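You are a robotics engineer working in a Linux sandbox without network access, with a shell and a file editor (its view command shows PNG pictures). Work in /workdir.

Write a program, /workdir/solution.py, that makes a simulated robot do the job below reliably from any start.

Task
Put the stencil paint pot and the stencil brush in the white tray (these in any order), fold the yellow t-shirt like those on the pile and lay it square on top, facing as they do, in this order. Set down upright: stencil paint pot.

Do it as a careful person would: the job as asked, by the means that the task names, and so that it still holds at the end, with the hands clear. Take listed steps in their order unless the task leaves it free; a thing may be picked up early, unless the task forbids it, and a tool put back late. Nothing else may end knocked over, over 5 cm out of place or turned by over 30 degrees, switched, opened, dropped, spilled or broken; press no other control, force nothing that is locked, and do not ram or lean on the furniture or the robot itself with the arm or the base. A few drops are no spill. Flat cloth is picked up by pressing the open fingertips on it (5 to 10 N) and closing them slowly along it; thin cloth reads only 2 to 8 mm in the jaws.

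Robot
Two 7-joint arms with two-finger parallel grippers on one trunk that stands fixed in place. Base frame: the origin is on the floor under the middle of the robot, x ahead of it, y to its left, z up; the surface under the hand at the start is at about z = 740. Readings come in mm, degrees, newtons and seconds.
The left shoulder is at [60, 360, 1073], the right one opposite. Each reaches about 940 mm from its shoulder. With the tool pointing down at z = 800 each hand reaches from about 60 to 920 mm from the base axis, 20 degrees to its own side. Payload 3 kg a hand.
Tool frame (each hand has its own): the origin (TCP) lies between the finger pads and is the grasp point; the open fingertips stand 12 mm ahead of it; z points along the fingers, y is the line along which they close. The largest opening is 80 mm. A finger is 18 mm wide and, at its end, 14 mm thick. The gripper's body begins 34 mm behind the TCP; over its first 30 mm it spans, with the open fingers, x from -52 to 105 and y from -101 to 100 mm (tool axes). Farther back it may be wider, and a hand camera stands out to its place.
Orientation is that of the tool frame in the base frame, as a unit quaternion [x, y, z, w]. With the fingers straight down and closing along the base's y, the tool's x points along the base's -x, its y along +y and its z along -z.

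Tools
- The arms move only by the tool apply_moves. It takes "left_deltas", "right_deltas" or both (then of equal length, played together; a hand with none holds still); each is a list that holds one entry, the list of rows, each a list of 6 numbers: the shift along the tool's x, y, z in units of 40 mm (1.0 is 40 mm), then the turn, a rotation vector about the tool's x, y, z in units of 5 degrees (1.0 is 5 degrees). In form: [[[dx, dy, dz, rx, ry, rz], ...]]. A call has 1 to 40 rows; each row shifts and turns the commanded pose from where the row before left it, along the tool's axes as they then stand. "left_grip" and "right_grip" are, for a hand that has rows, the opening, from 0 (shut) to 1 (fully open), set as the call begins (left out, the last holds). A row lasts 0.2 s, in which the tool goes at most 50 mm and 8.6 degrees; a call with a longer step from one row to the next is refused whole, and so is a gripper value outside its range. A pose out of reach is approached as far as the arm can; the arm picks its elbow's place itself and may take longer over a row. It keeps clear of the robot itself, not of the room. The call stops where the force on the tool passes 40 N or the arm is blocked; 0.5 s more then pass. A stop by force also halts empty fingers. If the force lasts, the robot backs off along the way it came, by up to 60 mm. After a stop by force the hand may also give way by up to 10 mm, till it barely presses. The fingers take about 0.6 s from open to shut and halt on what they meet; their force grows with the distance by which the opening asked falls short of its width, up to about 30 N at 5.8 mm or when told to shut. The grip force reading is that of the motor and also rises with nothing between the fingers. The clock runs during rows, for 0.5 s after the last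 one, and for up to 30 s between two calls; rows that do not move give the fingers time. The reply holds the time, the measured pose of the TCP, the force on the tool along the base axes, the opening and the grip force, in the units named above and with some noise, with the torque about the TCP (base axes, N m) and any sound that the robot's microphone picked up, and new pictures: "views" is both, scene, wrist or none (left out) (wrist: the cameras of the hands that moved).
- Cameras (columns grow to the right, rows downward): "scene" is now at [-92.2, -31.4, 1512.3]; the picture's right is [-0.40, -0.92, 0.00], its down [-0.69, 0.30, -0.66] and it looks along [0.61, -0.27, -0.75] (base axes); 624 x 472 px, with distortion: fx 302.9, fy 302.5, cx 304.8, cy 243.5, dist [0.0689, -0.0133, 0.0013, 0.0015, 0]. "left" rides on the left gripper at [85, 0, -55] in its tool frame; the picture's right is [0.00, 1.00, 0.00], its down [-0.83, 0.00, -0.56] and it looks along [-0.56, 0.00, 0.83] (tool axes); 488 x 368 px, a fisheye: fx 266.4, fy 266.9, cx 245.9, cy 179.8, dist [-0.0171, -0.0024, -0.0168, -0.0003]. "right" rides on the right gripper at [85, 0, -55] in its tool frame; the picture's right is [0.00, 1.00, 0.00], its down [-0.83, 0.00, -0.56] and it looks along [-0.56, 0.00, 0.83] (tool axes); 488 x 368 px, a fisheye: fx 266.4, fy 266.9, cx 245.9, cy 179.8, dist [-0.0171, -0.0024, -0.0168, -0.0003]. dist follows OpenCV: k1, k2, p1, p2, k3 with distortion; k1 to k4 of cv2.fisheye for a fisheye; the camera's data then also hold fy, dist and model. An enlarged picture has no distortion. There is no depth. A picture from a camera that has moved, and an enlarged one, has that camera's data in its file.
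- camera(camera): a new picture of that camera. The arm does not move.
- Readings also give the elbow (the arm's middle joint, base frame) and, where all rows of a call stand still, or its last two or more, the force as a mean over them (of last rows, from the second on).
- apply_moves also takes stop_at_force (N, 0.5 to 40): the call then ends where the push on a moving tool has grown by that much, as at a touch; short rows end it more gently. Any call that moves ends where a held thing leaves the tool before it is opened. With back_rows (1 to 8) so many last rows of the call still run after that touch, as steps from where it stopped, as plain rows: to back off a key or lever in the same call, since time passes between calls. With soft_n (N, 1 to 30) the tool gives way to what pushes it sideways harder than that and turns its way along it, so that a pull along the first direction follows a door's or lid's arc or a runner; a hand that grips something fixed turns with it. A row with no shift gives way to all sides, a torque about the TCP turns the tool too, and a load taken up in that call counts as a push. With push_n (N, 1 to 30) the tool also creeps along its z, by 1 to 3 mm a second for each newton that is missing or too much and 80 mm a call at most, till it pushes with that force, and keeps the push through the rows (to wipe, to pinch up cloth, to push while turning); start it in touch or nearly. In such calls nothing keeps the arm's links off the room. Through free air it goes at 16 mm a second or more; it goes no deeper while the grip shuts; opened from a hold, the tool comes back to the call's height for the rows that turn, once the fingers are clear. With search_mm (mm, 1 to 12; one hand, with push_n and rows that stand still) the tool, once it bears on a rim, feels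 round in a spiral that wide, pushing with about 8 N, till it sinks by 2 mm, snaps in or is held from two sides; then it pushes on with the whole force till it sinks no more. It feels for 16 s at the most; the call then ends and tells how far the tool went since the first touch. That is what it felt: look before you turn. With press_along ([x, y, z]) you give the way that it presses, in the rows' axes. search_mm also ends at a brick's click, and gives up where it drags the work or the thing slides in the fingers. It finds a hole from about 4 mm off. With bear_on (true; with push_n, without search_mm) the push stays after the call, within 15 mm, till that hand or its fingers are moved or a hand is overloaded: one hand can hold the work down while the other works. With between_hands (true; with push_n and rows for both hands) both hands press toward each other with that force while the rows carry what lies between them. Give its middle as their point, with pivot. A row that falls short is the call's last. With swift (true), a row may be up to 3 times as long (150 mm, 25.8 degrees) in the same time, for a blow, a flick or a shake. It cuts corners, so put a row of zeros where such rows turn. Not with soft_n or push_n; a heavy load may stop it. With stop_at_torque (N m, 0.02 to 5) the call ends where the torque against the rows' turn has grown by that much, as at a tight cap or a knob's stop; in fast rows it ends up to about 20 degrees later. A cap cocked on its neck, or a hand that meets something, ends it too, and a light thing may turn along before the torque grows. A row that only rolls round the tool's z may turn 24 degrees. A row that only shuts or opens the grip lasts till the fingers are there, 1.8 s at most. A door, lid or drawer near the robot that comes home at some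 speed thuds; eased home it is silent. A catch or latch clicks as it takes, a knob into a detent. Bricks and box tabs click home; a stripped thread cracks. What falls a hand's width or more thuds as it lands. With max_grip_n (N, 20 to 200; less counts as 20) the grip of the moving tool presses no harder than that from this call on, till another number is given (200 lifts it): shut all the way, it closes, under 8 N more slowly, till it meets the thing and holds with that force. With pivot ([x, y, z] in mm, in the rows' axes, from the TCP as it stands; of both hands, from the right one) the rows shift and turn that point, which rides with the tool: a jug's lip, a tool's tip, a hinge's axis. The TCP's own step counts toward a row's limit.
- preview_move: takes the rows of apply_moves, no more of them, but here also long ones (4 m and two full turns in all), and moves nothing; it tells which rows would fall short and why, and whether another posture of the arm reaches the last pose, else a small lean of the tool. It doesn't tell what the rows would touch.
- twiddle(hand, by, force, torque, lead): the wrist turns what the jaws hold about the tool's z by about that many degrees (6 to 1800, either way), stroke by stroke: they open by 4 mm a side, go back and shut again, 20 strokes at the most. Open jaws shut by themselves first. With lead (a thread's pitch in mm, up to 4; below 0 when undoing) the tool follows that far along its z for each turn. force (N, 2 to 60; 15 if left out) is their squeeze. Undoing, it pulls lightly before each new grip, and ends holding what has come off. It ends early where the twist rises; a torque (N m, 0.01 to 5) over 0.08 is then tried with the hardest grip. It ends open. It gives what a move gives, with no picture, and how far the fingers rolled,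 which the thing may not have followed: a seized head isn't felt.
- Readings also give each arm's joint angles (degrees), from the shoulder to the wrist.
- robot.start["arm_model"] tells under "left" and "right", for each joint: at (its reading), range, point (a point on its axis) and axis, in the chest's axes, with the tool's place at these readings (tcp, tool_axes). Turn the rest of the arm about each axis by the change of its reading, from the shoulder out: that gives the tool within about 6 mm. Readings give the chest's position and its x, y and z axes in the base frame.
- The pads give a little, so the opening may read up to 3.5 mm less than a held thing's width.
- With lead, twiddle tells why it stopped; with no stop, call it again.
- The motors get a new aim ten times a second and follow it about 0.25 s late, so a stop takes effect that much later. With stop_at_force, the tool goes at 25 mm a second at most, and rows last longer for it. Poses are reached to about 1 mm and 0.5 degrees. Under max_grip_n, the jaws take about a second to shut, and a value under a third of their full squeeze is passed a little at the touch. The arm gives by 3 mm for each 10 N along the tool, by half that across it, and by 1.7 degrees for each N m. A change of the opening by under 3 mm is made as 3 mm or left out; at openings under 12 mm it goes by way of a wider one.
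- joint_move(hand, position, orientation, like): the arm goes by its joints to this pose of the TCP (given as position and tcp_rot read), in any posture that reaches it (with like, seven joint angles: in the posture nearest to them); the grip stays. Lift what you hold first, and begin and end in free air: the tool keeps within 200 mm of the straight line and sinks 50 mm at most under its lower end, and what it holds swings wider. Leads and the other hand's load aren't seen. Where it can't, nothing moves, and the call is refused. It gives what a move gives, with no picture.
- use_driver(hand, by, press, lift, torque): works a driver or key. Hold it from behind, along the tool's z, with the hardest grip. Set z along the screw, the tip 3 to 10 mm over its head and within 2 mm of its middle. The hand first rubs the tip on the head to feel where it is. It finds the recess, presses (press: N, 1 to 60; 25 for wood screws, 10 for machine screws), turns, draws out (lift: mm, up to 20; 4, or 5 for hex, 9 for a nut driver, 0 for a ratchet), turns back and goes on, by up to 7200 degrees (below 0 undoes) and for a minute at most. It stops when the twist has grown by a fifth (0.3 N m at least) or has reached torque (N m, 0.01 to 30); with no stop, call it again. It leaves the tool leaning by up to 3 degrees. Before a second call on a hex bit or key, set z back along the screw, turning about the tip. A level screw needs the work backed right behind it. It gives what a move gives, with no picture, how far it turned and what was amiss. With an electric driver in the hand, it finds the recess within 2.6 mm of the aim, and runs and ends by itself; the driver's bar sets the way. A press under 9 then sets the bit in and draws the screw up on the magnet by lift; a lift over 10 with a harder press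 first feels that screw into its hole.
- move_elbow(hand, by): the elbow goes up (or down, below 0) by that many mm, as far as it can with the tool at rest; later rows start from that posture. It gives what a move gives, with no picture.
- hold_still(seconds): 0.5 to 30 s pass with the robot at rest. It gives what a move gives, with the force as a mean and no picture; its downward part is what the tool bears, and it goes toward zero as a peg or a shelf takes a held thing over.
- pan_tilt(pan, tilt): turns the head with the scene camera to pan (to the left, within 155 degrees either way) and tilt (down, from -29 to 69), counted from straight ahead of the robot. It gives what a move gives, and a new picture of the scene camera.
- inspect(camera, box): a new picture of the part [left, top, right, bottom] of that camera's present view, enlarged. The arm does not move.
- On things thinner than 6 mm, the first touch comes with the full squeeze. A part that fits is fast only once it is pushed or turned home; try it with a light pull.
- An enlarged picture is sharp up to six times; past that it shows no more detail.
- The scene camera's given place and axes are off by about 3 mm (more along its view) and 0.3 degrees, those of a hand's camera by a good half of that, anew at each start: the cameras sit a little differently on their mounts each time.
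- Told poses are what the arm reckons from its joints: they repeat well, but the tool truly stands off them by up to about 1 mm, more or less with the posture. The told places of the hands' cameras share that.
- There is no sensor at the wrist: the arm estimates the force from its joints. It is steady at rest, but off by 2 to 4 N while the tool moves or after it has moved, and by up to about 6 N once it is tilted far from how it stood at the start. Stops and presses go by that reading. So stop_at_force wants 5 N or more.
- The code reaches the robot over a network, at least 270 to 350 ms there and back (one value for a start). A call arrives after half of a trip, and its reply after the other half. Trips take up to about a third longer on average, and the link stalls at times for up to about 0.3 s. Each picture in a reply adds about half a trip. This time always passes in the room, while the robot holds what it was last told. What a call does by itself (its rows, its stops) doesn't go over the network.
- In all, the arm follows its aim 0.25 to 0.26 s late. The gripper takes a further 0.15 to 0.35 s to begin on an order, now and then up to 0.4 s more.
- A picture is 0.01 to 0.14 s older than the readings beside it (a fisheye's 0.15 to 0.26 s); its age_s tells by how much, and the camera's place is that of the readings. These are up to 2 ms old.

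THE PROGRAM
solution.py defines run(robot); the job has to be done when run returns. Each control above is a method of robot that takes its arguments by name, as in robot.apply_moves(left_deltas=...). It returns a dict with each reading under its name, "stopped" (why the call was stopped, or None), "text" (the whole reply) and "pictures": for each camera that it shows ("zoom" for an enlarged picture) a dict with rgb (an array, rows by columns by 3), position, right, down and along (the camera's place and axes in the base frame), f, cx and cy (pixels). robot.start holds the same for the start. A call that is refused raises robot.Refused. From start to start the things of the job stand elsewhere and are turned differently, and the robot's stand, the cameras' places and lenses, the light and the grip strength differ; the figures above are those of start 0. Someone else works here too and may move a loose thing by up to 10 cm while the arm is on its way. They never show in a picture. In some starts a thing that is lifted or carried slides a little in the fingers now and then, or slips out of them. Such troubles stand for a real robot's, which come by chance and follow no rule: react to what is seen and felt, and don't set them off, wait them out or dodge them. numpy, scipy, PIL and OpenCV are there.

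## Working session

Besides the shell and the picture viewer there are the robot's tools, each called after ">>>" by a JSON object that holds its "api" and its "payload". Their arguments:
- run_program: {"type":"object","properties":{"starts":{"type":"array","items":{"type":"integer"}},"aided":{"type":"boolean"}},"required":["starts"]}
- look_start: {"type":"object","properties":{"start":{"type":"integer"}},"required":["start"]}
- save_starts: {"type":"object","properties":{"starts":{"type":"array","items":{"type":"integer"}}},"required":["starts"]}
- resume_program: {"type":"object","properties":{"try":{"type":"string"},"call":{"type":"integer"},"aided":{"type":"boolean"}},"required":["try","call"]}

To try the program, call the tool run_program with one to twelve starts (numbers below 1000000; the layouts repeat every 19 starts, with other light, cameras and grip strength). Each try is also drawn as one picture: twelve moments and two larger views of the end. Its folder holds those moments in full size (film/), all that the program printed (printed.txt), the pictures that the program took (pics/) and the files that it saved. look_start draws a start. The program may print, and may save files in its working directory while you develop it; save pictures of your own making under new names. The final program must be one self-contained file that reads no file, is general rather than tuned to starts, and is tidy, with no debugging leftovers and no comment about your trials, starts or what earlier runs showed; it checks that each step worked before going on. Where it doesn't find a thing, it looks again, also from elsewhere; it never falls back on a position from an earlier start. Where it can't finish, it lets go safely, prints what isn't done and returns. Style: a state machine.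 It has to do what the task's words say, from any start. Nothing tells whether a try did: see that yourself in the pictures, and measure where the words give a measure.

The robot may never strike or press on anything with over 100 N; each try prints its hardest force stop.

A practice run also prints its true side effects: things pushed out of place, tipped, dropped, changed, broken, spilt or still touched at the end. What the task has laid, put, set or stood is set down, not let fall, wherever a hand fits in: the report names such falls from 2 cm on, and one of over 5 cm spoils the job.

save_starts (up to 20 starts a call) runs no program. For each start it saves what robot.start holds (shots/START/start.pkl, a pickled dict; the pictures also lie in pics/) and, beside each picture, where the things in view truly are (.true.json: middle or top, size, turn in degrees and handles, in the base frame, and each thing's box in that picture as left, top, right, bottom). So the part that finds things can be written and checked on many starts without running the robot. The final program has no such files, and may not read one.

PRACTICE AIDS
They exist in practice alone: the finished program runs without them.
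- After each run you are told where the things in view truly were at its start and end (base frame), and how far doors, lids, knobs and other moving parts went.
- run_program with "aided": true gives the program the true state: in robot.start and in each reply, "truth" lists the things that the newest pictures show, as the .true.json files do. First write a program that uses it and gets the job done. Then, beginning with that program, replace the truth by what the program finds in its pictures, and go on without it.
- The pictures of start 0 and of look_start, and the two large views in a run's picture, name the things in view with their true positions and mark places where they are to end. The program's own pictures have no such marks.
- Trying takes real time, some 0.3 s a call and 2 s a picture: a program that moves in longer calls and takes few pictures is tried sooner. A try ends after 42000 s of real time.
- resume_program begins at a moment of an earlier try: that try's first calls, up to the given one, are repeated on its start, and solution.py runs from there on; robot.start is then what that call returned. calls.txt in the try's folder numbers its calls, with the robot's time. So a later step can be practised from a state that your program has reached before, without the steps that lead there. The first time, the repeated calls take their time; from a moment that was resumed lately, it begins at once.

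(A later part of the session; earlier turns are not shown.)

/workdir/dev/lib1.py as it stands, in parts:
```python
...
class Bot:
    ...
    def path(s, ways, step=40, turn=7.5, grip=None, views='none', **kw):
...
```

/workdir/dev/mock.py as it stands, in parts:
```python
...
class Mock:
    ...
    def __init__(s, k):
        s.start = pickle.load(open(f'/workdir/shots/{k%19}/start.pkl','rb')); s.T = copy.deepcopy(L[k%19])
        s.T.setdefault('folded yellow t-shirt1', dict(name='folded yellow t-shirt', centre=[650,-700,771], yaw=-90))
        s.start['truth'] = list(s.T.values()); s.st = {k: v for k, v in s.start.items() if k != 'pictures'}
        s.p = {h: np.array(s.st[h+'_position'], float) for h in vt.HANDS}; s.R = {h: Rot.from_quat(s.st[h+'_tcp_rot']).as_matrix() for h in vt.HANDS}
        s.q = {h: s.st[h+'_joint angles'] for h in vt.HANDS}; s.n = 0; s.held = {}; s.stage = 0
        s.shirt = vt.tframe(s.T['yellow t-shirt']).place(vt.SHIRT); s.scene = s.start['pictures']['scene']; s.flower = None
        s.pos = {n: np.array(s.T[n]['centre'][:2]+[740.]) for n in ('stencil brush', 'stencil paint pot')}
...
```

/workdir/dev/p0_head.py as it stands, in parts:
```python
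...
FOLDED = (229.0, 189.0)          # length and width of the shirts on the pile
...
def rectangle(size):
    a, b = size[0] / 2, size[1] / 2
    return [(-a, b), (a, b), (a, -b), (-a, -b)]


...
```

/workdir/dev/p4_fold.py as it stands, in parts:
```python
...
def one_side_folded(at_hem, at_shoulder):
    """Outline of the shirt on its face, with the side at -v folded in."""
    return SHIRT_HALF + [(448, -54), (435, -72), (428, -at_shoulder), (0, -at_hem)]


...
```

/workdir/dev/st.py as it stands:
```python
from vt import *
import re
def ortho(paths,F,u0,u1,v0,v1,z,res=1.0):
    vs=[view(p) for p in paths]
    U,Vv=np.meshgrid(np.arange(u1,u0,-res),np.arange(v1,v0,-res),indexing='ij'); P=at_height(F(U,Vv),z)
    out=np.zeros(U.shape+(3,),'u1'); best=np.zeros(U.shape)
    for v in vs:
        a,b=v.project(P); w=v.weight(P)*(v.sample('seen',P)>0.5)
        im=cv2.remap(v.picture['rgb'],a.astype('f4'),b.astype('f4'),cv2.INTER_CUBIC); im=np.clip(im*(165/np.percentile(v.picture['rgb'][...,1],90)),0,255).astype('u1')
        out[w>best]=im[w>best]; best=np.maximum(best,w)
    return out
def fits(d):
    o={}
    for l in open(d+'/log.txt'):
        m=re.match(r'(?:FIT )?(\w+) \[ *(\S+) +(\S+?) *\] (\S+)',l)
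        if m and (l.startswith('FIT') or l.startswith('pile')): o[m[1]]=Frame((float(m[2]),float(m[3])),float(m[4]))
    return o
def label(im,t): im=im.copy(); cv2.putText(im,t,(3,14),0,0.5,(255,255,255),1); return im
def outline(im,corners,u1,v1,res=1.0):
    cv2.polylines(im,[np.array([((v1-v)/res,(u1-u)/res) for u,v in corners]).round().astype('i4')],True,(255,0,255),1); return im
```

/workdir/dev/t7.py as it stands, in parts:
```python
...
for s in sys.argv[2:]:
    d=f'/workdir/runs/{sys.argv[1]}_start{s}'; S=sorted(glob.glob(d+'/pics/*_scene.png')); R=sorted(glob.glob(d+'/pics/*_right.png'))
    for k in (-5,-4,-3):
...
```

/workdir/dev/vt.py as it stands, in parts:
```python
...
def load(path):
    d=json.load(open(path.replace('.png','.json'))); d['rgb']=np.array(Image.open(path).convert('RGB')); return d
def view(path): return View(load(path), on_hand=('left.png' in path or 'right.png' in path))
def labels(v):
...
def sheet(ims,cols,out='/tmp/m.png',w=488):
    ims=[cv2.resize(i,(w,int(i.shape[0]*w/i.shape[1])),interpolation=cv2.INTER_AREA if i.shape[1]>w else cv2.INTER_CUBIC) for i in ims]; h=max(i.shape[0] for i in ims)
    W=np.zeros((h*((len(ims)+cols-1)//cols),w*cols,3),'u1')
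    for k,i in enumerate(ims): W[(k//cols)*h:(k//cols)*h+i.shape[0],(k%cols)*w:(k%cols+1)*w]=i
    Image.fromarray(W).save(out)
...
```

>>> {"api": "run_program", "payload": {"starts": [38,41,44,54,43,50,51,52,53,55,47,56], "aided": true}}

```text
start 38: the program ran to its end; ended at 197 s after 85 calls; force stops 1, the hardest at 56 N; side effects: none; picture: runs/013_start38/film.png
truly, at the start (base frame, mm): stencil paint pot middle [577.0, 27.0, 766.0], turned 112.0 degrees; white tray inside top [755.0, 33.0, 744.0], turned -117.0 degrees; stencil brush middle [429.0, -153.0, 782.0], turned -145.0 degrees; yellow t-shirt middle [659.0, -396.0, 742.0], its own corners (two of the hem, then the upper outer ends) [[423.0, -236.0, 742.0], [432.0, -569.0, 742.0], [781.0, -645.0, 743.0], [767.0, -140.0, 743.0]], the middle of its top edge [862.0, -390.0, 742.0], 100% lying open; white tray middle [755.0, 33.0, 760.0], turned -117.0 degrees
truly, at the end (base frame, mm): stencil paint pot middle [741.0, 2.0, 770.0], turned 112.0 degrees; white tray inside top [755.0, 33.0, 744.0], turned -117.0 degrees; stencil brush middle [773.0, 66.0, 786.0], turned -146.0 degrees; yellow t-shirt middle [566.0, -814.0, 795.0], its own corners (two of the hem, then the upper outer ends) [[595.0, -705.0, 774.0], [662.0, -768.0, 790.0], [553.0, -795.0, 786.0], [611.0, -848.0, 800.0]], the middle of its top edge [662.0, -759.0, 791.0], 25% lying open; folded yellow t-shirt middle [571.0, -804.0, 771.0], turned -112.0 degrees; folded yellow t-shirt middle [581.0, -799.0, 750.0], turned -115.0 degrees; white tray middle [755.0, 33.0, 760.0], turned -117.0 degrees

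start 41: the program ran to its end; ended at 196 s after 87 calls; force stops 0; side effects: none; picture: runs/013_start41/film.png
truly, at the start (base frame, mm): stencil paint pot middle [471.0, 50.0, 766.0], turned -8.0 degrees; white tray inside top [819.0, 114.0, 744.0], turned -71.0 degrees; stencil brush middle [609.0, 90.0, 782.0], turned -15.0 degrees; yellow t-shirt middle [678.0, -316.0, 742.0], its own corners (two of the hem, then the upper outer ends) [[430.0, -176.0, 742.0], [466.0, -507.0, 742.0], [820.0, -554.0, 743.0], [764.0, -53.0, 743.0]], the middle of its top edge [880.0, -294.0, 742.0], 100% lying open; white tray middle [819.0, 114.0, 760.0], turned -71.0 degrees
truly, at the end (base frame, mm): stencil paint pot middle [835.0, 80.0, 770.0], turned -12.0 degrees; white tray inside top [819.0, 114.0, 744.0], turned -71.0 degrees; stencil brush middle [805.0, 150.0, 786.0], turned -15.0 degrees; yellow t-shirt middle [785.0, -730.0, 790.0], its own corners (two of the hem, then the upper outer ends) [[861.0, -717.0, 783.0], [876.0, -788.0, 788.0], [840.0, -890.0, 747.0], [828.0, -762.0, 794.0]], the middle of its top edge [879.0, -675.0, 783.0], 33% lying open; folded yellow t-shirt middle [781.0, -737.0, 771.0], turned -93.0 degrees; folded yellow t-shirt middle [791.0, -736.0, 750.0], turned -95.0 degrees; white tray middle [819.0, 114.0, 760.0], turned -71.0 degrees

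start 44: the program ran to its end; ended at 198 s after 85 calls; force stops 0; side effects: none; picture: runs/013_start44/film.png
truly, at the start (base frame, mm): stencil paint pot middle [473.0, 173.0, 766.0], turned -66.0 degrees; white tray inside top [731.0, 85.0, 744.0], turned -172.0 degrees; stencil brush middle [592.0, 1.0, 782.0], turned 94.0 degrees; yellow t-shirt middle [687.0, -309.0, 742.0], its own corners (two of the hem, then the upper outer ends) [[444.0, -161.0, 742.0], [469.0, -493.0, 742.0], [821.0, -552.0, 743.0], [783.0, -49.0, 743.0]], the middle of its top edge [890.0, -294.0, 742.0], 100% lying open; white tray middle [731.0, 85.0, 760.0], turned -172.0 degrees
truly, at the end (base frame, mm): stencil paint pot middle [698.0, 80.0, 770.0], turned -67.0 degrees; white tray inside top [731.0, 85.0, 744.0], turned -172.0 degrees; stencil brush middle [769.0, 89.0, 786.0], turned 95.0 degrees; yellow t-shirt middle [728.0, -770.0, 793.0], its own corners (two of the hem, then the upper outer ends) [[815.0, -720.0, 784.0], [823.0, -784.0, 798.0], [729.0, -734.0, 791.0], [777.0, -815.0, 800.0]], the middle of its top edge [836.0, -731.0, 783.0], 27% lying open; folded yellow t-shirt middle [729.0, -769.0, 771.0], turned -103.0 degrees; folded yellow t-shirt middle [739.0, -770.0, 750.0], turned -106.0 degrees; white tray middle [731.0, 85.0, 760.0], turned -172.0 degrees

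start 54: the program ran to its end; ended at 181 s after 85 calls; force stops 0; side effects: none; picture: runs/013_start54/film.png
truly, at the start (base frame, mm): stencil paint pot middle [534.0, -41.0, 766.0], turned -77.0 degrees; white tray inside top [646.0, 127.0, 744.0], turned -155.0 degrees; stencil brush middle [706.0, -57.0, 782.0], turned -21.0 degrees; yellow t-shirt middle [753.0, -383.0, 742.0], its own corners (two of the hem, then the upper outer ends) [[507.0, -239.0, 742.0], [538.0, -567.0, 741.0], [891.0, -624.0, 743.0], [844.0, -122.0, 743.0]], the middle of its top edge [955.0, -365.0, 742.0], 100% lying open; white tray middle [646.0, 127.0, 760.0], turned -155.0 degrees
truly, at the end (base frame, mm): stencil paint pot middle [615.0, 111.0, 770.0], turned -77.0 degrees; white tray inside top [646.0, 127.0, 744.0], turned -155.0 degrees; stencil brush middle [676.0, 144.0, 786.0], turned -22.0 degrees; yellow t-shirt middle [604.0, -670.0, 800.0], its own corners (two of the hem, then the upper outer ends) [[679.0, -606.0, 774.0], [674.0, -750.0, 788.0], [629.0, -650.0, 792.0], [643.0, -722.0, 799.0]], the middle of its top edge [718.0, -676.0, 783.0], 23% lying open; folded yellow t-shirt middle [599.0, -677.0, 771.0], turned -119.0 degrees; folded yellow t-shirt middle [627.0, -661.0, 750.0], turned -107.0 degrees; white tray middle [646.0, 127.0, 760.0], turned -155.0 degrees

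start 43: the program ran to its end; ended at 182 s after 84 calls; force stops 0; side effects: none; picture: runs/013_start43/film.png
truly, at the start (base frame, mm): stencil paint pot middle [559.0, 21.0, 766.0], turned 111.0 degrees; white tray inside top [725.0, 159.0, 744.0], turned -73.0 degrees; stencil brush middle [583.0, 368.0, 782.0], turned -22.0 degrees; yellow t-shirt middle [788.0, -217.0, 742.0], its own corners (two of the hem, then the upper outer ends) [[534.0, -88.0, 742.0], [585.0, -417.0, 742.0], [940.0, -449.0, 743.0], [862.0, 49.0, 743.0]], the middle of its top edge [989.0, -186.0, 742.0], 100% lying open; white tray middle [725.0, 159.0, 760.0], turned -73.0 degrees; folded yellow t-shirt middle [624.0, -537.0, 771.0], turned -100.0 degrees; folded yellow t-shirt middle [634.0, -540.0, 750.0], turned -103.0 degrees
truly, at the end (base frame, mm): stencil paint pot middle [735.0, 126.0, 770.0], turned 110.0 degrees; white tray inside top [725.0, 159.0, 744.0], turned -73.0 degrees; stencil brush middle [713.0, 194.0, 786.0], turned -22.0 degrees; yellow t-shirt middle [633.0, -548.0, 794.0], its own corners (two of the hem, then the upper outer ends) [[652.0, -452.0, 773.0], [735.0, -492.0, 787.0], [600.0, -506.0, 790.0], [704.0, -553.0, 809.0]], the middle of its top edge [704.0, -476.0, 774.0], 25% lying open; folded yellow t-shirt middle [619.0, -554.0, 771.0], turned -108.0 degrees; folded yellow t-shirt middle [632.0, -544.0, 750.0], turned -105.0 degrees; white tray middle [725.0, 159.0, 760.0], turned -73.0 degrees

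start 50: the program ran to its end; ended at 200 s after 84 calls; force stops 0; side effects: none; picture: runs/013_start50/film.png
truly, at the start (base frame, mm): stencil paint pot middle [455.0, 146.0, 766.0], turned 61.0 degrees; white tray inside top [719.0, 194.0, 744.0], turned -69.0 degrees; stencil brush middle [702.0, 20.0, 782.0], turned -135.0 degrees; yellow t-shirt middle [748.0, -288.0, 742.0], its own corners (two of the hem, then the upper outer ends) [[504.0, -142.0, 742.0], [532.0, -474.0, 742.0], [884.0, -530.0, 743.0], [841.0, -27.0, 743.0]], the middle of its top edge [950.0, -271.0, 742.0], 100% lying open; white tray middle [719.0, 194.0, 760.0], turned -69.0 degrees
truly, at the end (base frame, mm): stencil paint pot middle [732.0, 161.0, 770.0], turned 60.0 degrees; white tray inside top [719.0, 194.0, 744.0], turned -69.0 degrees; stencil brush middle [704.0, 230.0, 786.0], turned -134.0 degrees; yellow t-shirt middle [706.0, -676.0, 794.0], its own corners (two of the hem, then the upper outer ends) [[707.0, -575.0, 782.0], [786.0, -612.0, 788.0], [668.0, -639.0, 789.0], [779.0, -688.0, 801.0]], the middle of its top edge [796.0, -604.0, 784.0], 27% lying open; folded yellow t-shirt middle [708.0, -666.0, 771.0], turned -77.0 degrees; folded yellow t-shirt middle [718.0, -654.0, 750.0], turned -79.0 degrees; white tray middle [719.0, 194.0, 760.0], turned -69.0 degrees

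start 51: the program ran to its end; ended at 204 s after 85 calls; force stops 0; side effects: none; picture: runs/013_start51/film.png
truly, at the start (base frame, mm): stencil paint pot middle [520.0, 82.0, 766.0], turned -129.0 degrees; white tray inside top [683.0, 113.0, 744.0], turned -79.0 degrees; stencil brush middle [620.0, 295.0, 782.0], turned -145.0 degrees; yellow t-shirt middle [681.0, -292.0, 742.0], its own corners (two of the hem, then the upper outer ends) [[444.0, -133.0, 742.0], [455.0, -466.0, 742.0], [804.0, -540.0, 743.0], [787.0, -36.0, 743.0]], the middle of its top edge [884.0, -285.0, 742.0], 100% lying open; white tray middle [683.0, 113.0, 760.0], turned -79.0 degrees
truly, at the end (base frame, mm): stencil paint pot middle [690.0, 78.0, 770.0], turned -129.0 degrees; white tray inside top [683.0, 113.0, 744.0], turned -79.0 degrees; stencil brush middle [676.0, 150.0, 786.0], turned -145.0 degrees; yellow t-shirt middle [591.0, -732.0, 792.0], its own corners (two of the hem, then the upper outer ends) [[686.0, -773.0, 786.0], [616.0, -845.0, 762.0], [630.0, -713.0, 791.0], [595.0, -803.0, 796.0]], the middle of its top edge [690.0, -791.0, 783.0], 28% lying open; folded yellow t-shirt middle [607.0, -716.0, 771.0], turned -113.0 degrees; folded yellow t-shirt middle [616.0, -711.0, 750.0], turned -116.0 degrees; white tray middle [683.0, 113.0, 760.0], turned -79.0 degrees

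start 52: the program ran to its end; ended at 183 s after 85 calls; force stops 0; side effects: none; picture: runs/013_start52/film.png
truly, at the start (base frame, mm): stencil paint pot middle [637.0, -23.0, 766.0], turned 65.0 degrees; white tray inside top [681.0, 295.0, 744.0], turned -145.0 degrees; stencil brush middle [486.0, -1.0, 782.0], turned 99.0 degrees; yellow t-shirt middle [672.0, -275.0, 742.0], its own corners (two of the hem, then the upper outer ends) [[417.0, -148.0, 742.0], [470.0, -476.0, 742.0], [826.0, -505.0, 743.0], [745.0, -7.0, 743.0]], the middle of its top edge [872.0, -242.0, 742.0], 100% lying open; white tray middle [681.0, 295.0, 760.0], turned -145.0 degrees; folded yellow t-shirt middle [534.0, -635.0, 771.0], turned -62.0 degrees; folded yellow t-shirt middle [541.0, -631.0, 750.0], turned -65.0 degrees
truly, at the end (base frame, mm): stencil paint pot middle [653.0, 276.0, 770.0], turned 64.0 degrees; white tray inside top [681.0, 295.0, 744.0], turned -145.0 degrees; stencil brush middle [712.0, 315.0, 786.0], turned 99.0 degrees; yellow t-shirt middle [529.0, -667.0, 794.0], its own corners (two of the hem, then the upper outer ends) [[610.0, -613.0, 783.0], [630.0, -692.0, 785.0], [532.0, -636.0, 796.0], [588.0, -720.0, 797.0]], the middle of its top edge [643.0, -636.0, 783.0], 26% lying open; folded yellow t-shirt middle [534.0, -635.0, 771.0], turned -62.0 degrees; folded yellow t-shirt middle [541.0, -631.0, 750.0], turned -65.0 degrees

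start 53: the program ran to its end; ended at 188 s after 84 calls; force stops 0; side effects: none; picture: runs/013_start53/film.png
truly, at the start (base frame, mm): stencil paint pot middle [534.0, 64.0, 766.0], turned -176.0 degrees; white tray inside top [826.0, 153.0, 744.0], turned -79.0 degrees; stencil brush middle [494.0, 182.0, 782.0], turned -126.0 degrees; yellow t-shirt middle [729.0, -266.0, 742.0], its own corners (two of the hem, then the upper outer ends) [[520.0, -72.0, 742.0], [479.0, -402.0, 742.0], [812.0, -530.0, 743.0], [874.0, -29.0, 743.0]], the middle of its top edge [931.0, -290.0, 742.0], 100% lying open; white tray middle [826.0, 153.0, 760.0], turned -79.0 degrees
truly, at the end (base frame, mm): stencil paint pot middle [835.0, 119.0, 770.0], turned -176.0 degrees; white tray inside top [826.0, 153.0, 744.0], turned -79.0 degrees; stencil brush middle [819.0, 188.0, 786.0], turned -127.0 degrees; yellow t-shirt middle [694.0, -701.0, 793.0], its own corners (two of the hem, then the upper outer ends) [[658.0, -600.0, 779.0], [736.0, -600.0, 788.0], [670.0, -675.0, 788.0], [754.0, -656.0, 800.0]], the middle of its top edge [692.0, -590.0, 776.0], 27% lying open; folded yellow t-shirt middle [689.0, -692.0, 771.0], turned -74.0 degrees; folded yellow t-shirt middle [698.0, -679.0, 750.0], turned -76.0 degrees

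start 55: the program ran to its end; ended at 189 s after 84 calls; force stops 0; side effects: none; picture: runs/013_start55/film.png
truly, at the start (base frame, mm): stencil paint pot middle [592.0, 118.0, 766.0], turned -104.0 degrees; white tray inside top [744.0, 296.0, 744.0], turned 160.0 degrees; stencil brush middle [514.0, 212.0, 782.0], turned -119.0 degrees; yellow t-shirt middle [681.0, -260.0, 742.0], its own corners (two of the hem, then the upper outer ends) [[433.0, -120.0, 742.0], [469.0, -451.0, 742.0], [823.0, -498.0, 743.0], [767.0, 3.0, 743.0]], the middle of its top edge [883.0, -238.0, 742.0], 100% lying open; white tray middle [744.0, 296.0, 760.0], turned 160.0 degrees
truly, at the end (base frame, mm): stencil paint pot middle [777.0, 283.0, 770.0], turned -104.0 degrees; white tray inside top [744.0, 296.0, 744.0], turned 160.0 degrees; stencil brush middle [709.0, 310.0, 786.0], turned -119.0 degrees; yellow t-shirt middle [666.0, -690.0, 792.0], its own corners (two of the hem, then the upper outer ends) [[766.0, -687.0, 792.0], [739.0, -768.0, 749.0], [663.0, -674.0, 791.0], [708.0, -732.0, 792.0]], the middle of its top edge [777.0, -679.0, 793.0], 27% lying open; folded yellow t-shirt middle [684.0, -656.0, 771.0], turned -72.0 degrees; folded yellow t-shirt middle [693.0, -646.0, 750.0], turned -75.0 degrees

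start 47: the program ran to its end; ended at 182 s after 85 calls; force stops 0; side effects: none; picture: runs/013_start47/film.png
truly, at the start (base frame, mm): stencil paint pot middle [481.0, 235.0, 766.0], turned -61.0 degrees; white tray inside top [711.0, 219.0, 744.0], turned -81.0 degrees; stencil brush middle [418.0, 282.0, 782.0], turned -26.0 degrees; yellow t-shirt middle [649.0, -182.0, 742.0], its own corners (two of the hem, then the upper outer ends) [[415.0, -19.0, 742.0], [420.0, -351.0, 742.0], [767.0, -432.0, 743.0], [759.0, 72.0, 743.0]], the middle of its top edge [852.0, -179.0, 742.0], 100% lying open; white tray middle [711.0, 219.0, 760.0], turned -81.0 degrees
truly, at the end (base frame, mm): stencil paint pot middle [717.0, 184.0, 770.0], turned -62.0 degrees; white tray inside top [711.0, 219.0, 744.0], turned -81.0 degrees; stencil brush middle [705.0, 258.0, 786.0], turned -27.0 degrees; yellow t-shirt middle [708.0, -701.0, 791.0], its own corners (two of the hem, then the upper outer ends) [[800.0, -657.0, 786.0], [805.0, -729.0, 763.0], [711.0, -669.0, 791.0], [770.0, -741.0, 795.0]], the middle of its top edge [814.0, -659.0, 782.0], 27% lying open; folded yellow t-shirt middle [693.0, -669.0, 771.0], turned -56.0 degrees; folded yellow t-shirt middle [697.0, -664.0, 750.0], turned -58.0 degrees; white tray middle [711.0, 219.0, 760.0], turned -81.0 degrees

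start 56: the program ran to its end; ended at 191 s after 85 calls; force stops 0; side effects: none; picture: runs/013_start56/film.png
truly, at the start (base frame, mm): stencil paint pot middle [571.0, 301.0, 766.0], turned -41.0 degrees; white tray inside top [774.0, 205.0, 744.0], turned -103.0 degrees; stencil brush middle [494.0, 78.0, 782.0], turned 169.0 degrees; yellow t-shirt middle [689.0, -230.0, 742.0], its own corners (two of the hem, then the upper outer ends) [[460.0, -61.0, 742.0], [456.0, -394.0, 742.0], [801.0, -483.0, 743.0], [807.0, 21.0, 743.0]], the middle of its top edge [892.0, -232.0, 742.0], 100% lying open; white tray middle [774.0, 205.0, 760.0], turned -103.0 degrees; folded yellow t-shirt middle [583.0, -522.0, 771.0], turned -91.0 degrees; folded yellow t-shirt middle [593.0, -520.0, 750.0], turned -93.0 degrees
truly, at the end (base frame, mm): stencil paint pot middle [768.0, 172.0, 770.0], turned -41.0 degrees; white tray inside top [774.0, 205.0, 744.0], turned -103.0 degrees; stencil brush middle [783.0, 242.0, 786.0], turned 169.0 degrees; yellow t-shirt middle [585.0, -530.0, 795.0], its own corners (two of the hem, then the upper outer ends) [[603.0, -427.0, 768.0], [668.0, -488.0, 797.0], [558.0, -496.0, 791.0], [635.0, -559.0, 804.0]], the middle of its top edge [671.0, -470.0, 794.0], 24% lying open; folded yellow t-shirt middle [581.0, -535.0, 771.0], turned -94.0 degrees; folded yellow t-shirt middle [593.0, -520.0, 750.0], turned -93.0 degrees; white tray middle [774.0, 205.0, 760.0], turned -103.0 degrees
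```

```bash
cd /workdir
for s in 38 41 44 54 43 50 51 52 53 55 47 56; do echo $s $(grep -h "variant carry" runs/013_start$s/log.txt | cut -c14-) $(grep -h "^OFF" runs/013_start$s/log.txt | sed 's/OFF look//; s/ pile.*//'); done; grep -h "NOTE\|^again" runs/013_*/log.txt | cut -c1-200 | sort | uniq -c | head; grep -n -i "force\|stop" runs/013_start38/calls.txt | head -5 | cut -c1-200
cat > dev/t8.py <<'EOF'
from st import *
ims=[]
for s in sys.argv[2:]:
    d=f'/workdir/runs/{sys.argv[1]}_start{s}'; Z=sorted(glob.glob(d+'/pics/*_zoom.png')); R=sorted(glob.glob(d+'/pics/*_right.png')); f=fits(d)
    for z in Z[:5]: ims.append(label(cv2.resize(load(z)['rgb'],(250,250),interpolation=cv2.INTER_AREA),s))
    for k in (-6,-4,-2): ims.append(outline(ortho([R[k]],f['pile'],-170,170,-170,170,795,1.0),rectangle(FOLDED),170,170))
sheet(ims,8,w=250)
EOF
cd dev; python3 t8.py 013 38 41 44 43 50 56
```

```text
38 P 0 130 4 8 back 0 turn 0 r 716.7 dth 0 1 [13.1 -5. ] 81.9 2 [ 0.6 -12.1] 53.9 3 [ 0.3 -11.3] 52.5
41 P 0 130 6 13 back 0 turn 0 r 864.8 dth 0 1 [ 35.9 -16.9] 91.8 2 [11.7 2.6] 46.6 3 [5.2 7.4] 32.7
44 S 0 90 4 8 back 0 turn 0 r 841.6 dth 10 1 [ 21.3 -11.3] 97.6 2 [4.6 0.7] 55.2 3 [0.6 0.2] 32.5
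54 T 20 170 4 13 back 0 turn 0 r 761.2 dth -5 1 [-14.6 -14.4] 20.1 2 [-9.1 -8.3] 13.2 3 [-8.2 -8. ] 13.2
43 P 0 170 3 8 back 120 turn 0 r 629.5 dth 0 1 [18.2 -3.3] 75.4 2 [17.3 -2.6] 73.1 3 [11.9 -5.5] 55.4
50 P 0 90 6 13 back 160 turn 0 r 791.8 dth 0 1 [-0.8 -8.7] 84.8 2 [-6.1 -8.4] 37.7 3 [-4.5 -5.5] 24.7
51 T 100 130 6 8 back 40 turn 30 r 856.2 dth -5 1 [-10.4 -39.5] -18.0 2 [ -6.2 -25.1] -9.4 3 [ -6.1 -22.8] -7.6
52 T 100 90 3 13 back 40 turn 0 r 659.9 dth -35 1 [-19.1 -30.7] -19.6 2 [-17. -26.9] -15.9 3 [-15. -23.2] -13.8
53 S 0 170 4 8 back 120 turn 0 r 769.6 dth -15 1 [ 4.8 -5.1] 75.5 2 [ 4. -4.9] 73.5 3 [ 4. -4.9] 73.5
55 T 20 130 5 13 back 40 turn 30 r 793.4 dth -40 1 [-48.5 -41.9] -24.5 2 [-31.5 -31.6] -13.0 3 [-25.8 -27.1] -12.3
47 T 100 170 4 8 back 40 turn 20 r 816.9 dth -35 1 [ -9.9 -42.4] -21.5 2 [ -6.5 -35.4] -13.7 3 [ -5.9 -34.6] -13.1
56 P 0 130 8 13 back 120 turn 0 r 587.7 dth 0 1 [ 9.9 -7. ] 82.9 2 [ 6.7 -6.4] 46.3 3 [ 4.3 -6.1] 35.4
      1    NOTE right hand out of reach, approached as far as the arm can: row 1 (row 1: joint 1 at its end (1 is at the shoulder); short by 25.0 mm and 3.0 degrees)
      1    NOTE right hand out of reach, approached as far as the arm can: row 10 (row 10: joint 1 at its end (1 is at the shoulder); short by 25.0 mm and 3.0 degrees)
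      1    NOTE stopped in row 3 (right hand): the held thing left the tool; the commanded pose is now the measured one
      1 again t 88.9 wall 1213 None | l [522. 113. 755. -56.  -0.   0.] F5.3 gap 2.3 q56 [-14.7, 19.9] | r [ 762. -100.  755.  124.    0.   -0.] F8.2 gap 0.0 q56 [-27.1, 51.7]
```

View /tmp/m.png

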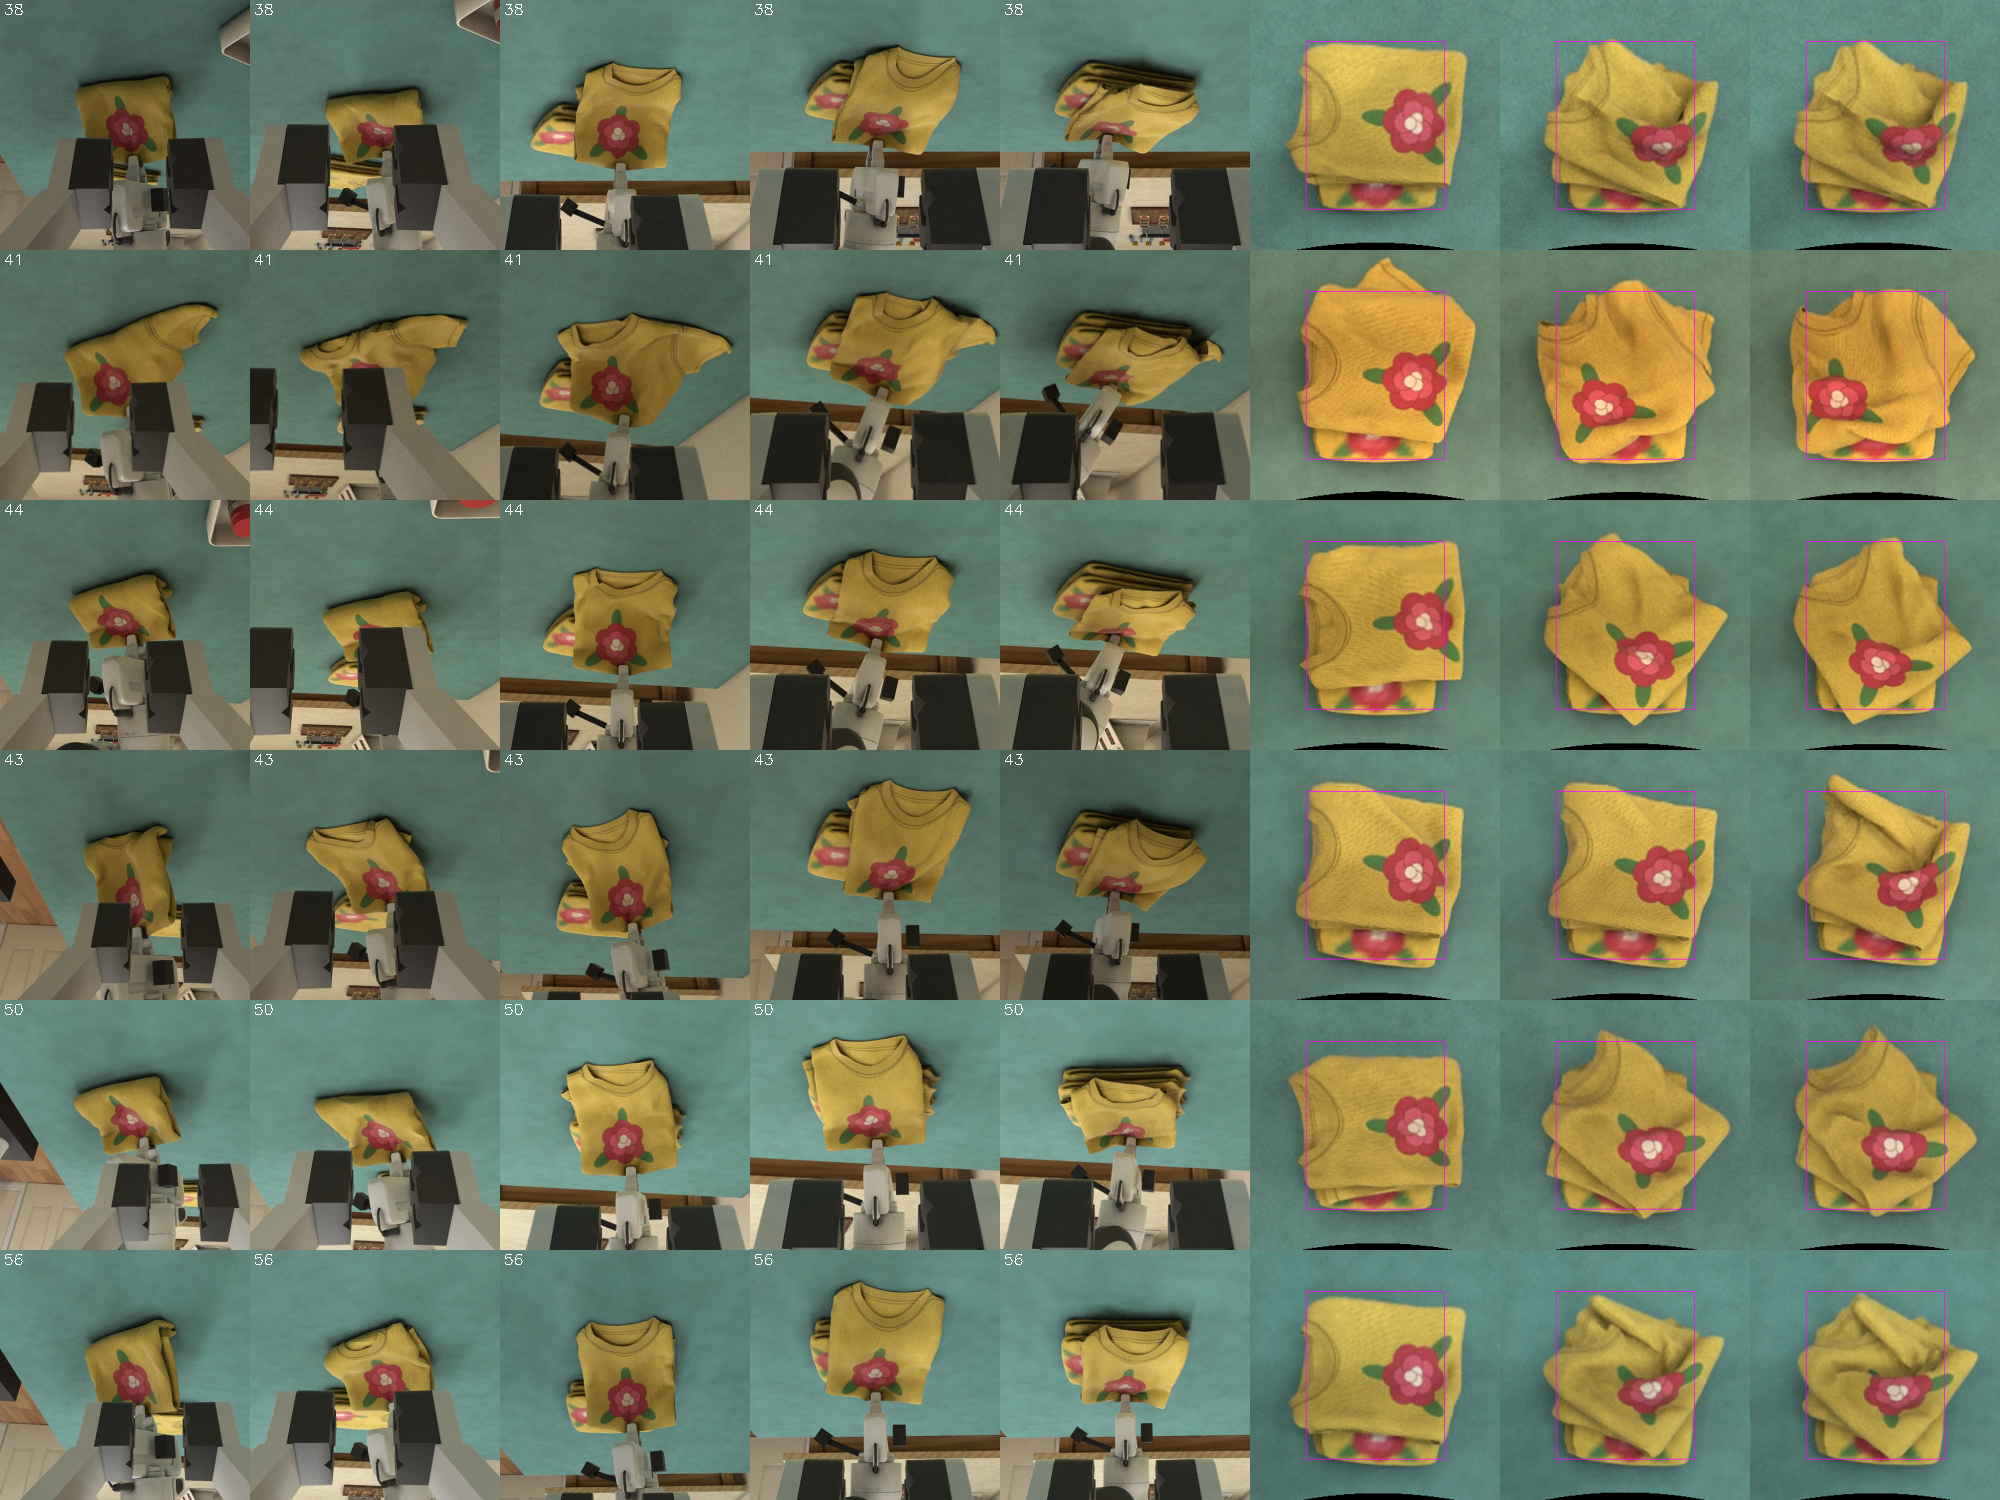

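```bash
cd /workdir/dev; python3 t8.py 013 54 51 52 55 47 53
```

```text
(no output)
```

View /tmp/m.png

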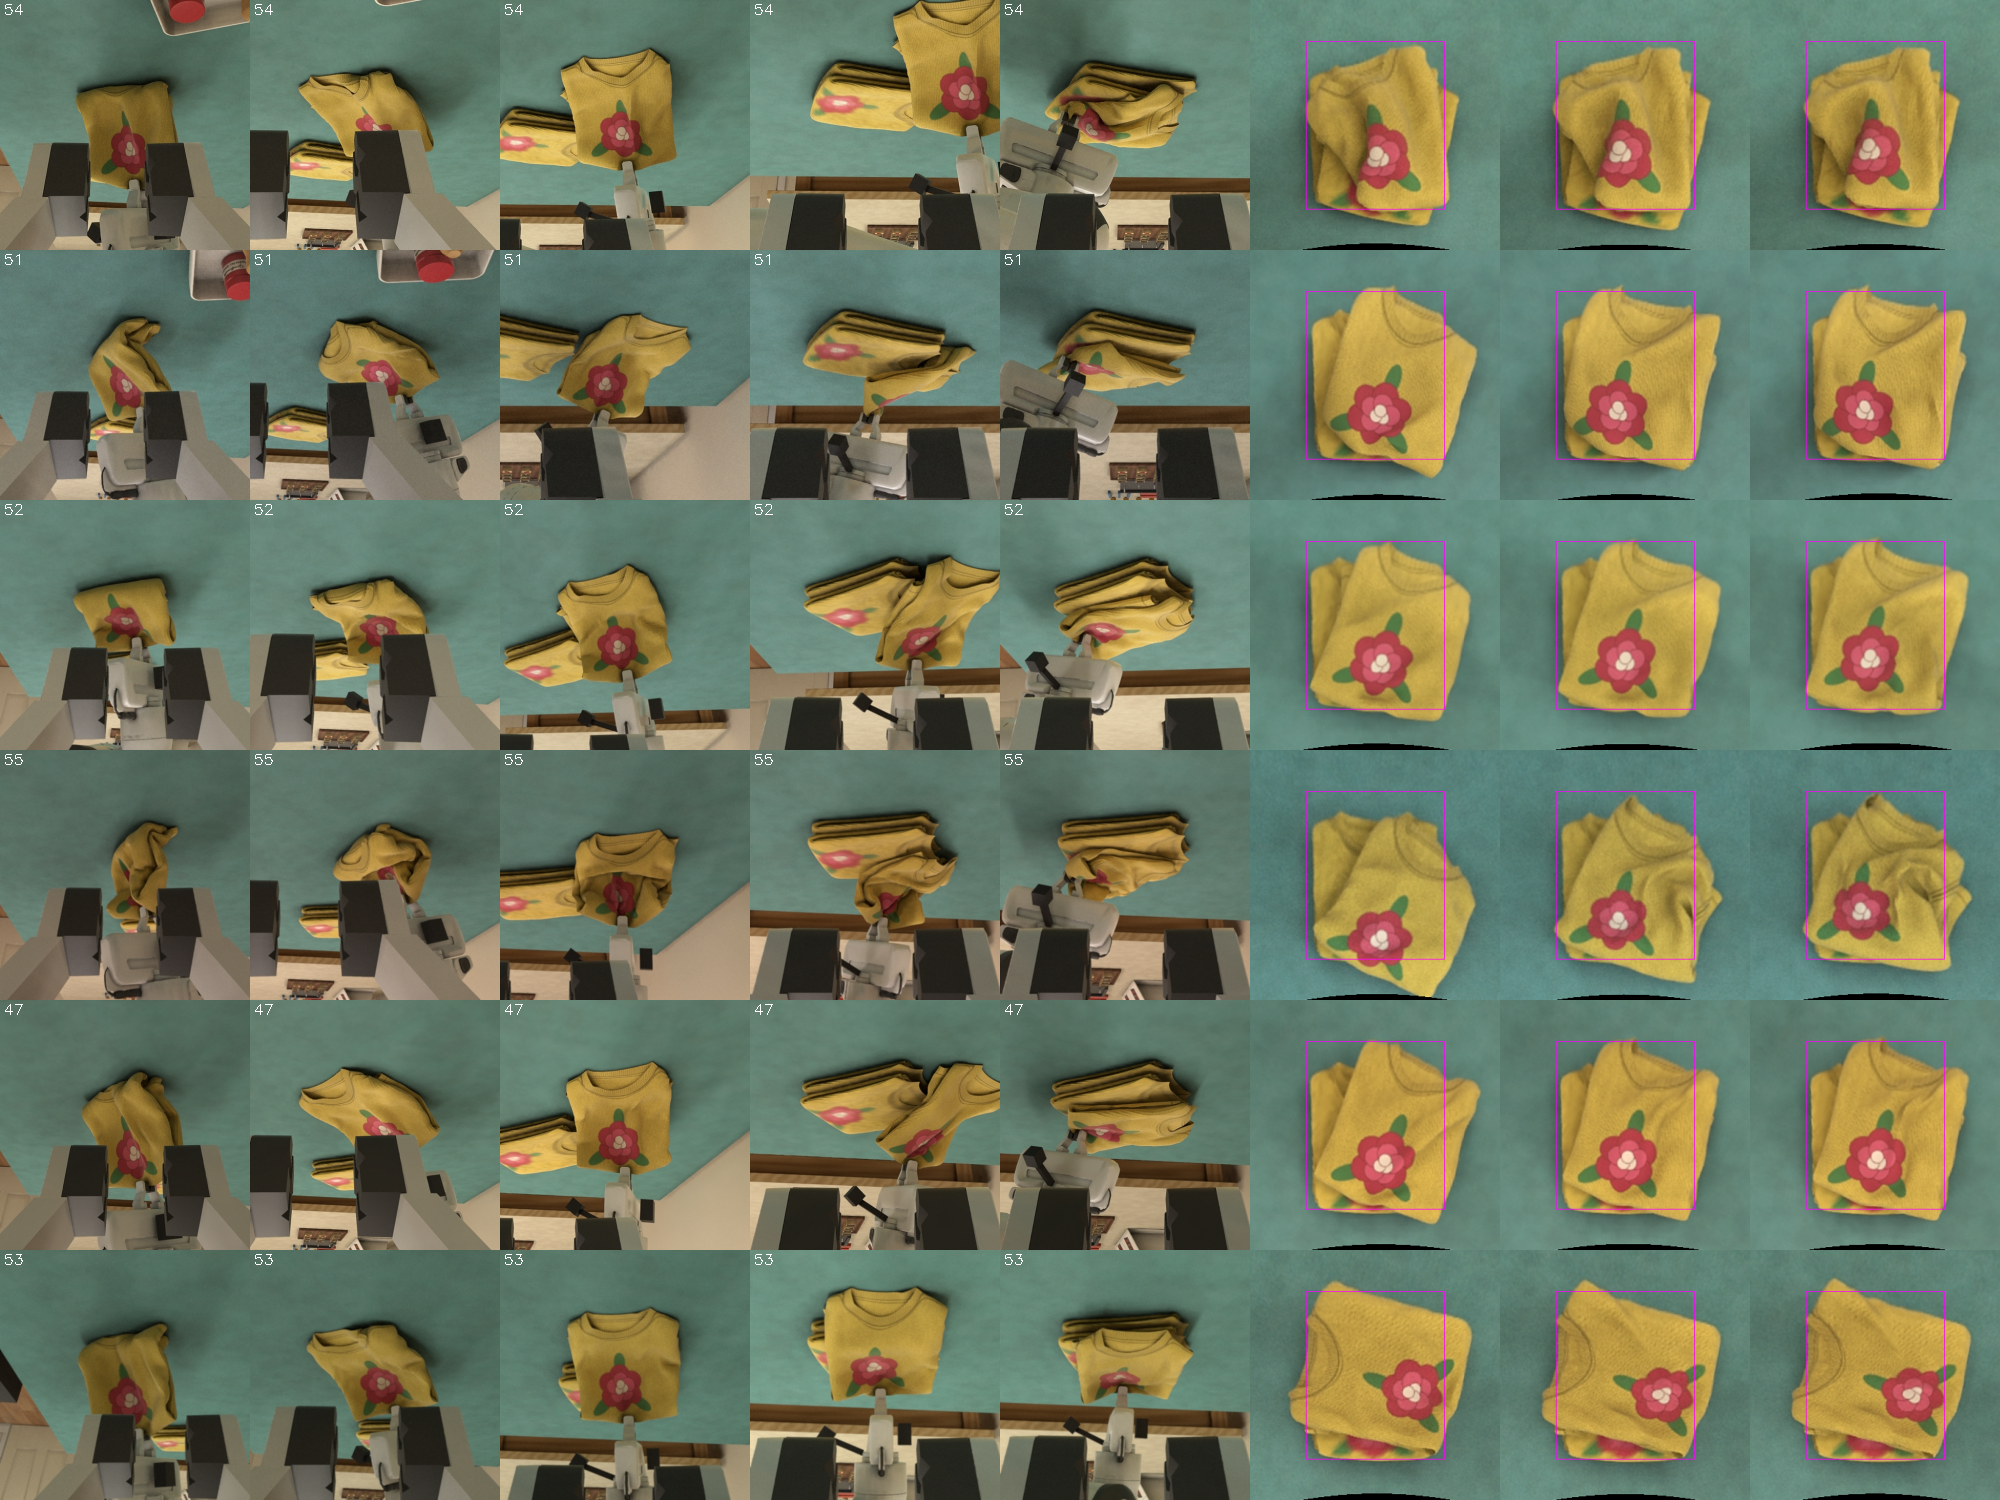

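```bash
cd /workdir
grep -A12 "^FIT A" runs/013_start41/log.txt | cut -c1-260; cat > /tmp/a.py <<'EOF'
import sys; sys.path.insert(0,'/workdir/dev')
from st import *
ims=[]
for s in ('013_start41','011_start35','012_start54','013_start38','013_start44'):
    d=f'/workdir/runs/{s}'; f=fits(d); R=sorted(glob.glob(d+'/pics/*_right.png')); R=[r for r in R if os.path.exists(r.replace('right','left'))] if 0 else R
    import os
    two=[r for r in R if os.path.exists(r.replace('right.png','left.png')) and os.path.exists(r.replace('right.png','scene.png'))]
    p=[r for r in two if abs(load(r)['position'][2]-1075)<3][0]
    im=ortho([p,p.replace('right','left')],f['A'],-20,480,-120,290,744,1.0); outline(im,one_side_folded(90,90),480,290)
    for u,v in ((16,158),(325,238)):
        for sg in (-1,1): outline(im,np.array(rectangle((18,14)))+(u,v+sg*27),480,290)
    ims.append(label(im,s))
sheet(ims,5,w=400)
EOF
python3 /tmp/a.py
```

```text
FIT A [382.2  38.7] -56.4 [94.4 85.8] agree 0.77
variant B 40 28 0
travel {'left': np.float64(98.76754620850465), 'right': np.float64(241.54140560405114)}
pressed t 80.9 wall 955 None | l [522. 114. 755. -56.  -0.   0.] F8.6 gap 39.7 q56 [-14.8, 19.9] | r [ 761. -100.  756.  124.   -0.   -0.] F5.1 gap 40.5 q56 [-27.1, 52.1]
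      shirt {'centre': [540.0, -136.0, 745.0], 'top_z': 768.0, 'own_corners': [[368.0, 23.0, 754.0], [508.0, 122.0, 742.0], [732.0, -117.0, 740.0], [638.0, -216.0, 748.0]], 'lies_open': 0.75, 'neck': [632.0, -313.0, 742.0]}
pinched t 83.2 wall 1015 None | l [522. 113. 755. -56.  -0.   0.] F6.9 gap 2.3 q56 [-14.7, 20.0] | r [ 761. -100.  756.  124.    0.   -0.] F6.9 gap 0.0 q56 [-27.1, 52.0]
      shirt {'centre': [550.0, -125.0, 745.0], 'top_z': 765.0, 'own_corners': [[381.0, 36.0, 753.0], [513.0, 125.0, 740.0], [750.0, -106.0, 740.0], [646.0, -206.0, 748.0]], 'lies_open': 0.74, 'neck': [639.0, -303.0, 742.0]}
again t 88.9 wall 1213 None | l [522. 113. 755. -56.  -0.   0.] F5.3 gap 2.3 q56 [-14.7, 19.9] | r [ 762. -100.  755.  124.    0.   -0.] F8.2 gap 0.0 q56 [-27.1, 51.7]
      shirt {'centre': [551.0, -124.0, 745.0], 'top_z': 765.0, 'own_corners': [[381.0, 36.0, 753.0], [513.0, 126.0, 740.0], [754.0, -103.0, 740.0], [648.0, -204.0, 748.0]], 'lies_open': 0.74, 'neck': [642.0, -301.0, 742.0]}
B mid t 91.3 wall 1314 None | l [478.  84. 806. -56.   1.   0.] F0.4 gap 2.3 q56 [-13.7, 22.3] | r [ 649. -174.  872.  124.    0.    1.] F0.0 gap 0.0 q56 [-22.0, 42.2]
      shirt {'centre': [547.0, -125.0, 747.0], 'top_z': 808.0, 'own_corners': [[381.0, 36.0, 753.0], [480.0, 95.0, 788.0], [746.0, -93.0, 741.0], [648.0, -204.0, 748.0]], 'lies_open': 0.68, 'neck': [642.0, -301.0, 742.0]}
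B over t 94.1 wall 1397 None | l [441.  58. 766. -57.  10.   6.] F-0.1 gap 2.3 q56 [-36.3, 14.9] | r [ 559. -234.  772.  124.    8.    6.] F2.1 gap 0.0 q56 [-33.4, 7.1]
      shirt {'centre': [543.0, -126.0, 746.0], 'top_z': 768.0, 'own_corners': [[381.0, 36.0, 753.0], [446.0, 70.0, 752.0], [736.0, -87.0, 741.0], [648.0, -204.0, 747.0]], 'lies_open': 0.65, 'neck': [642.0, -301.0, 742.0]}
```

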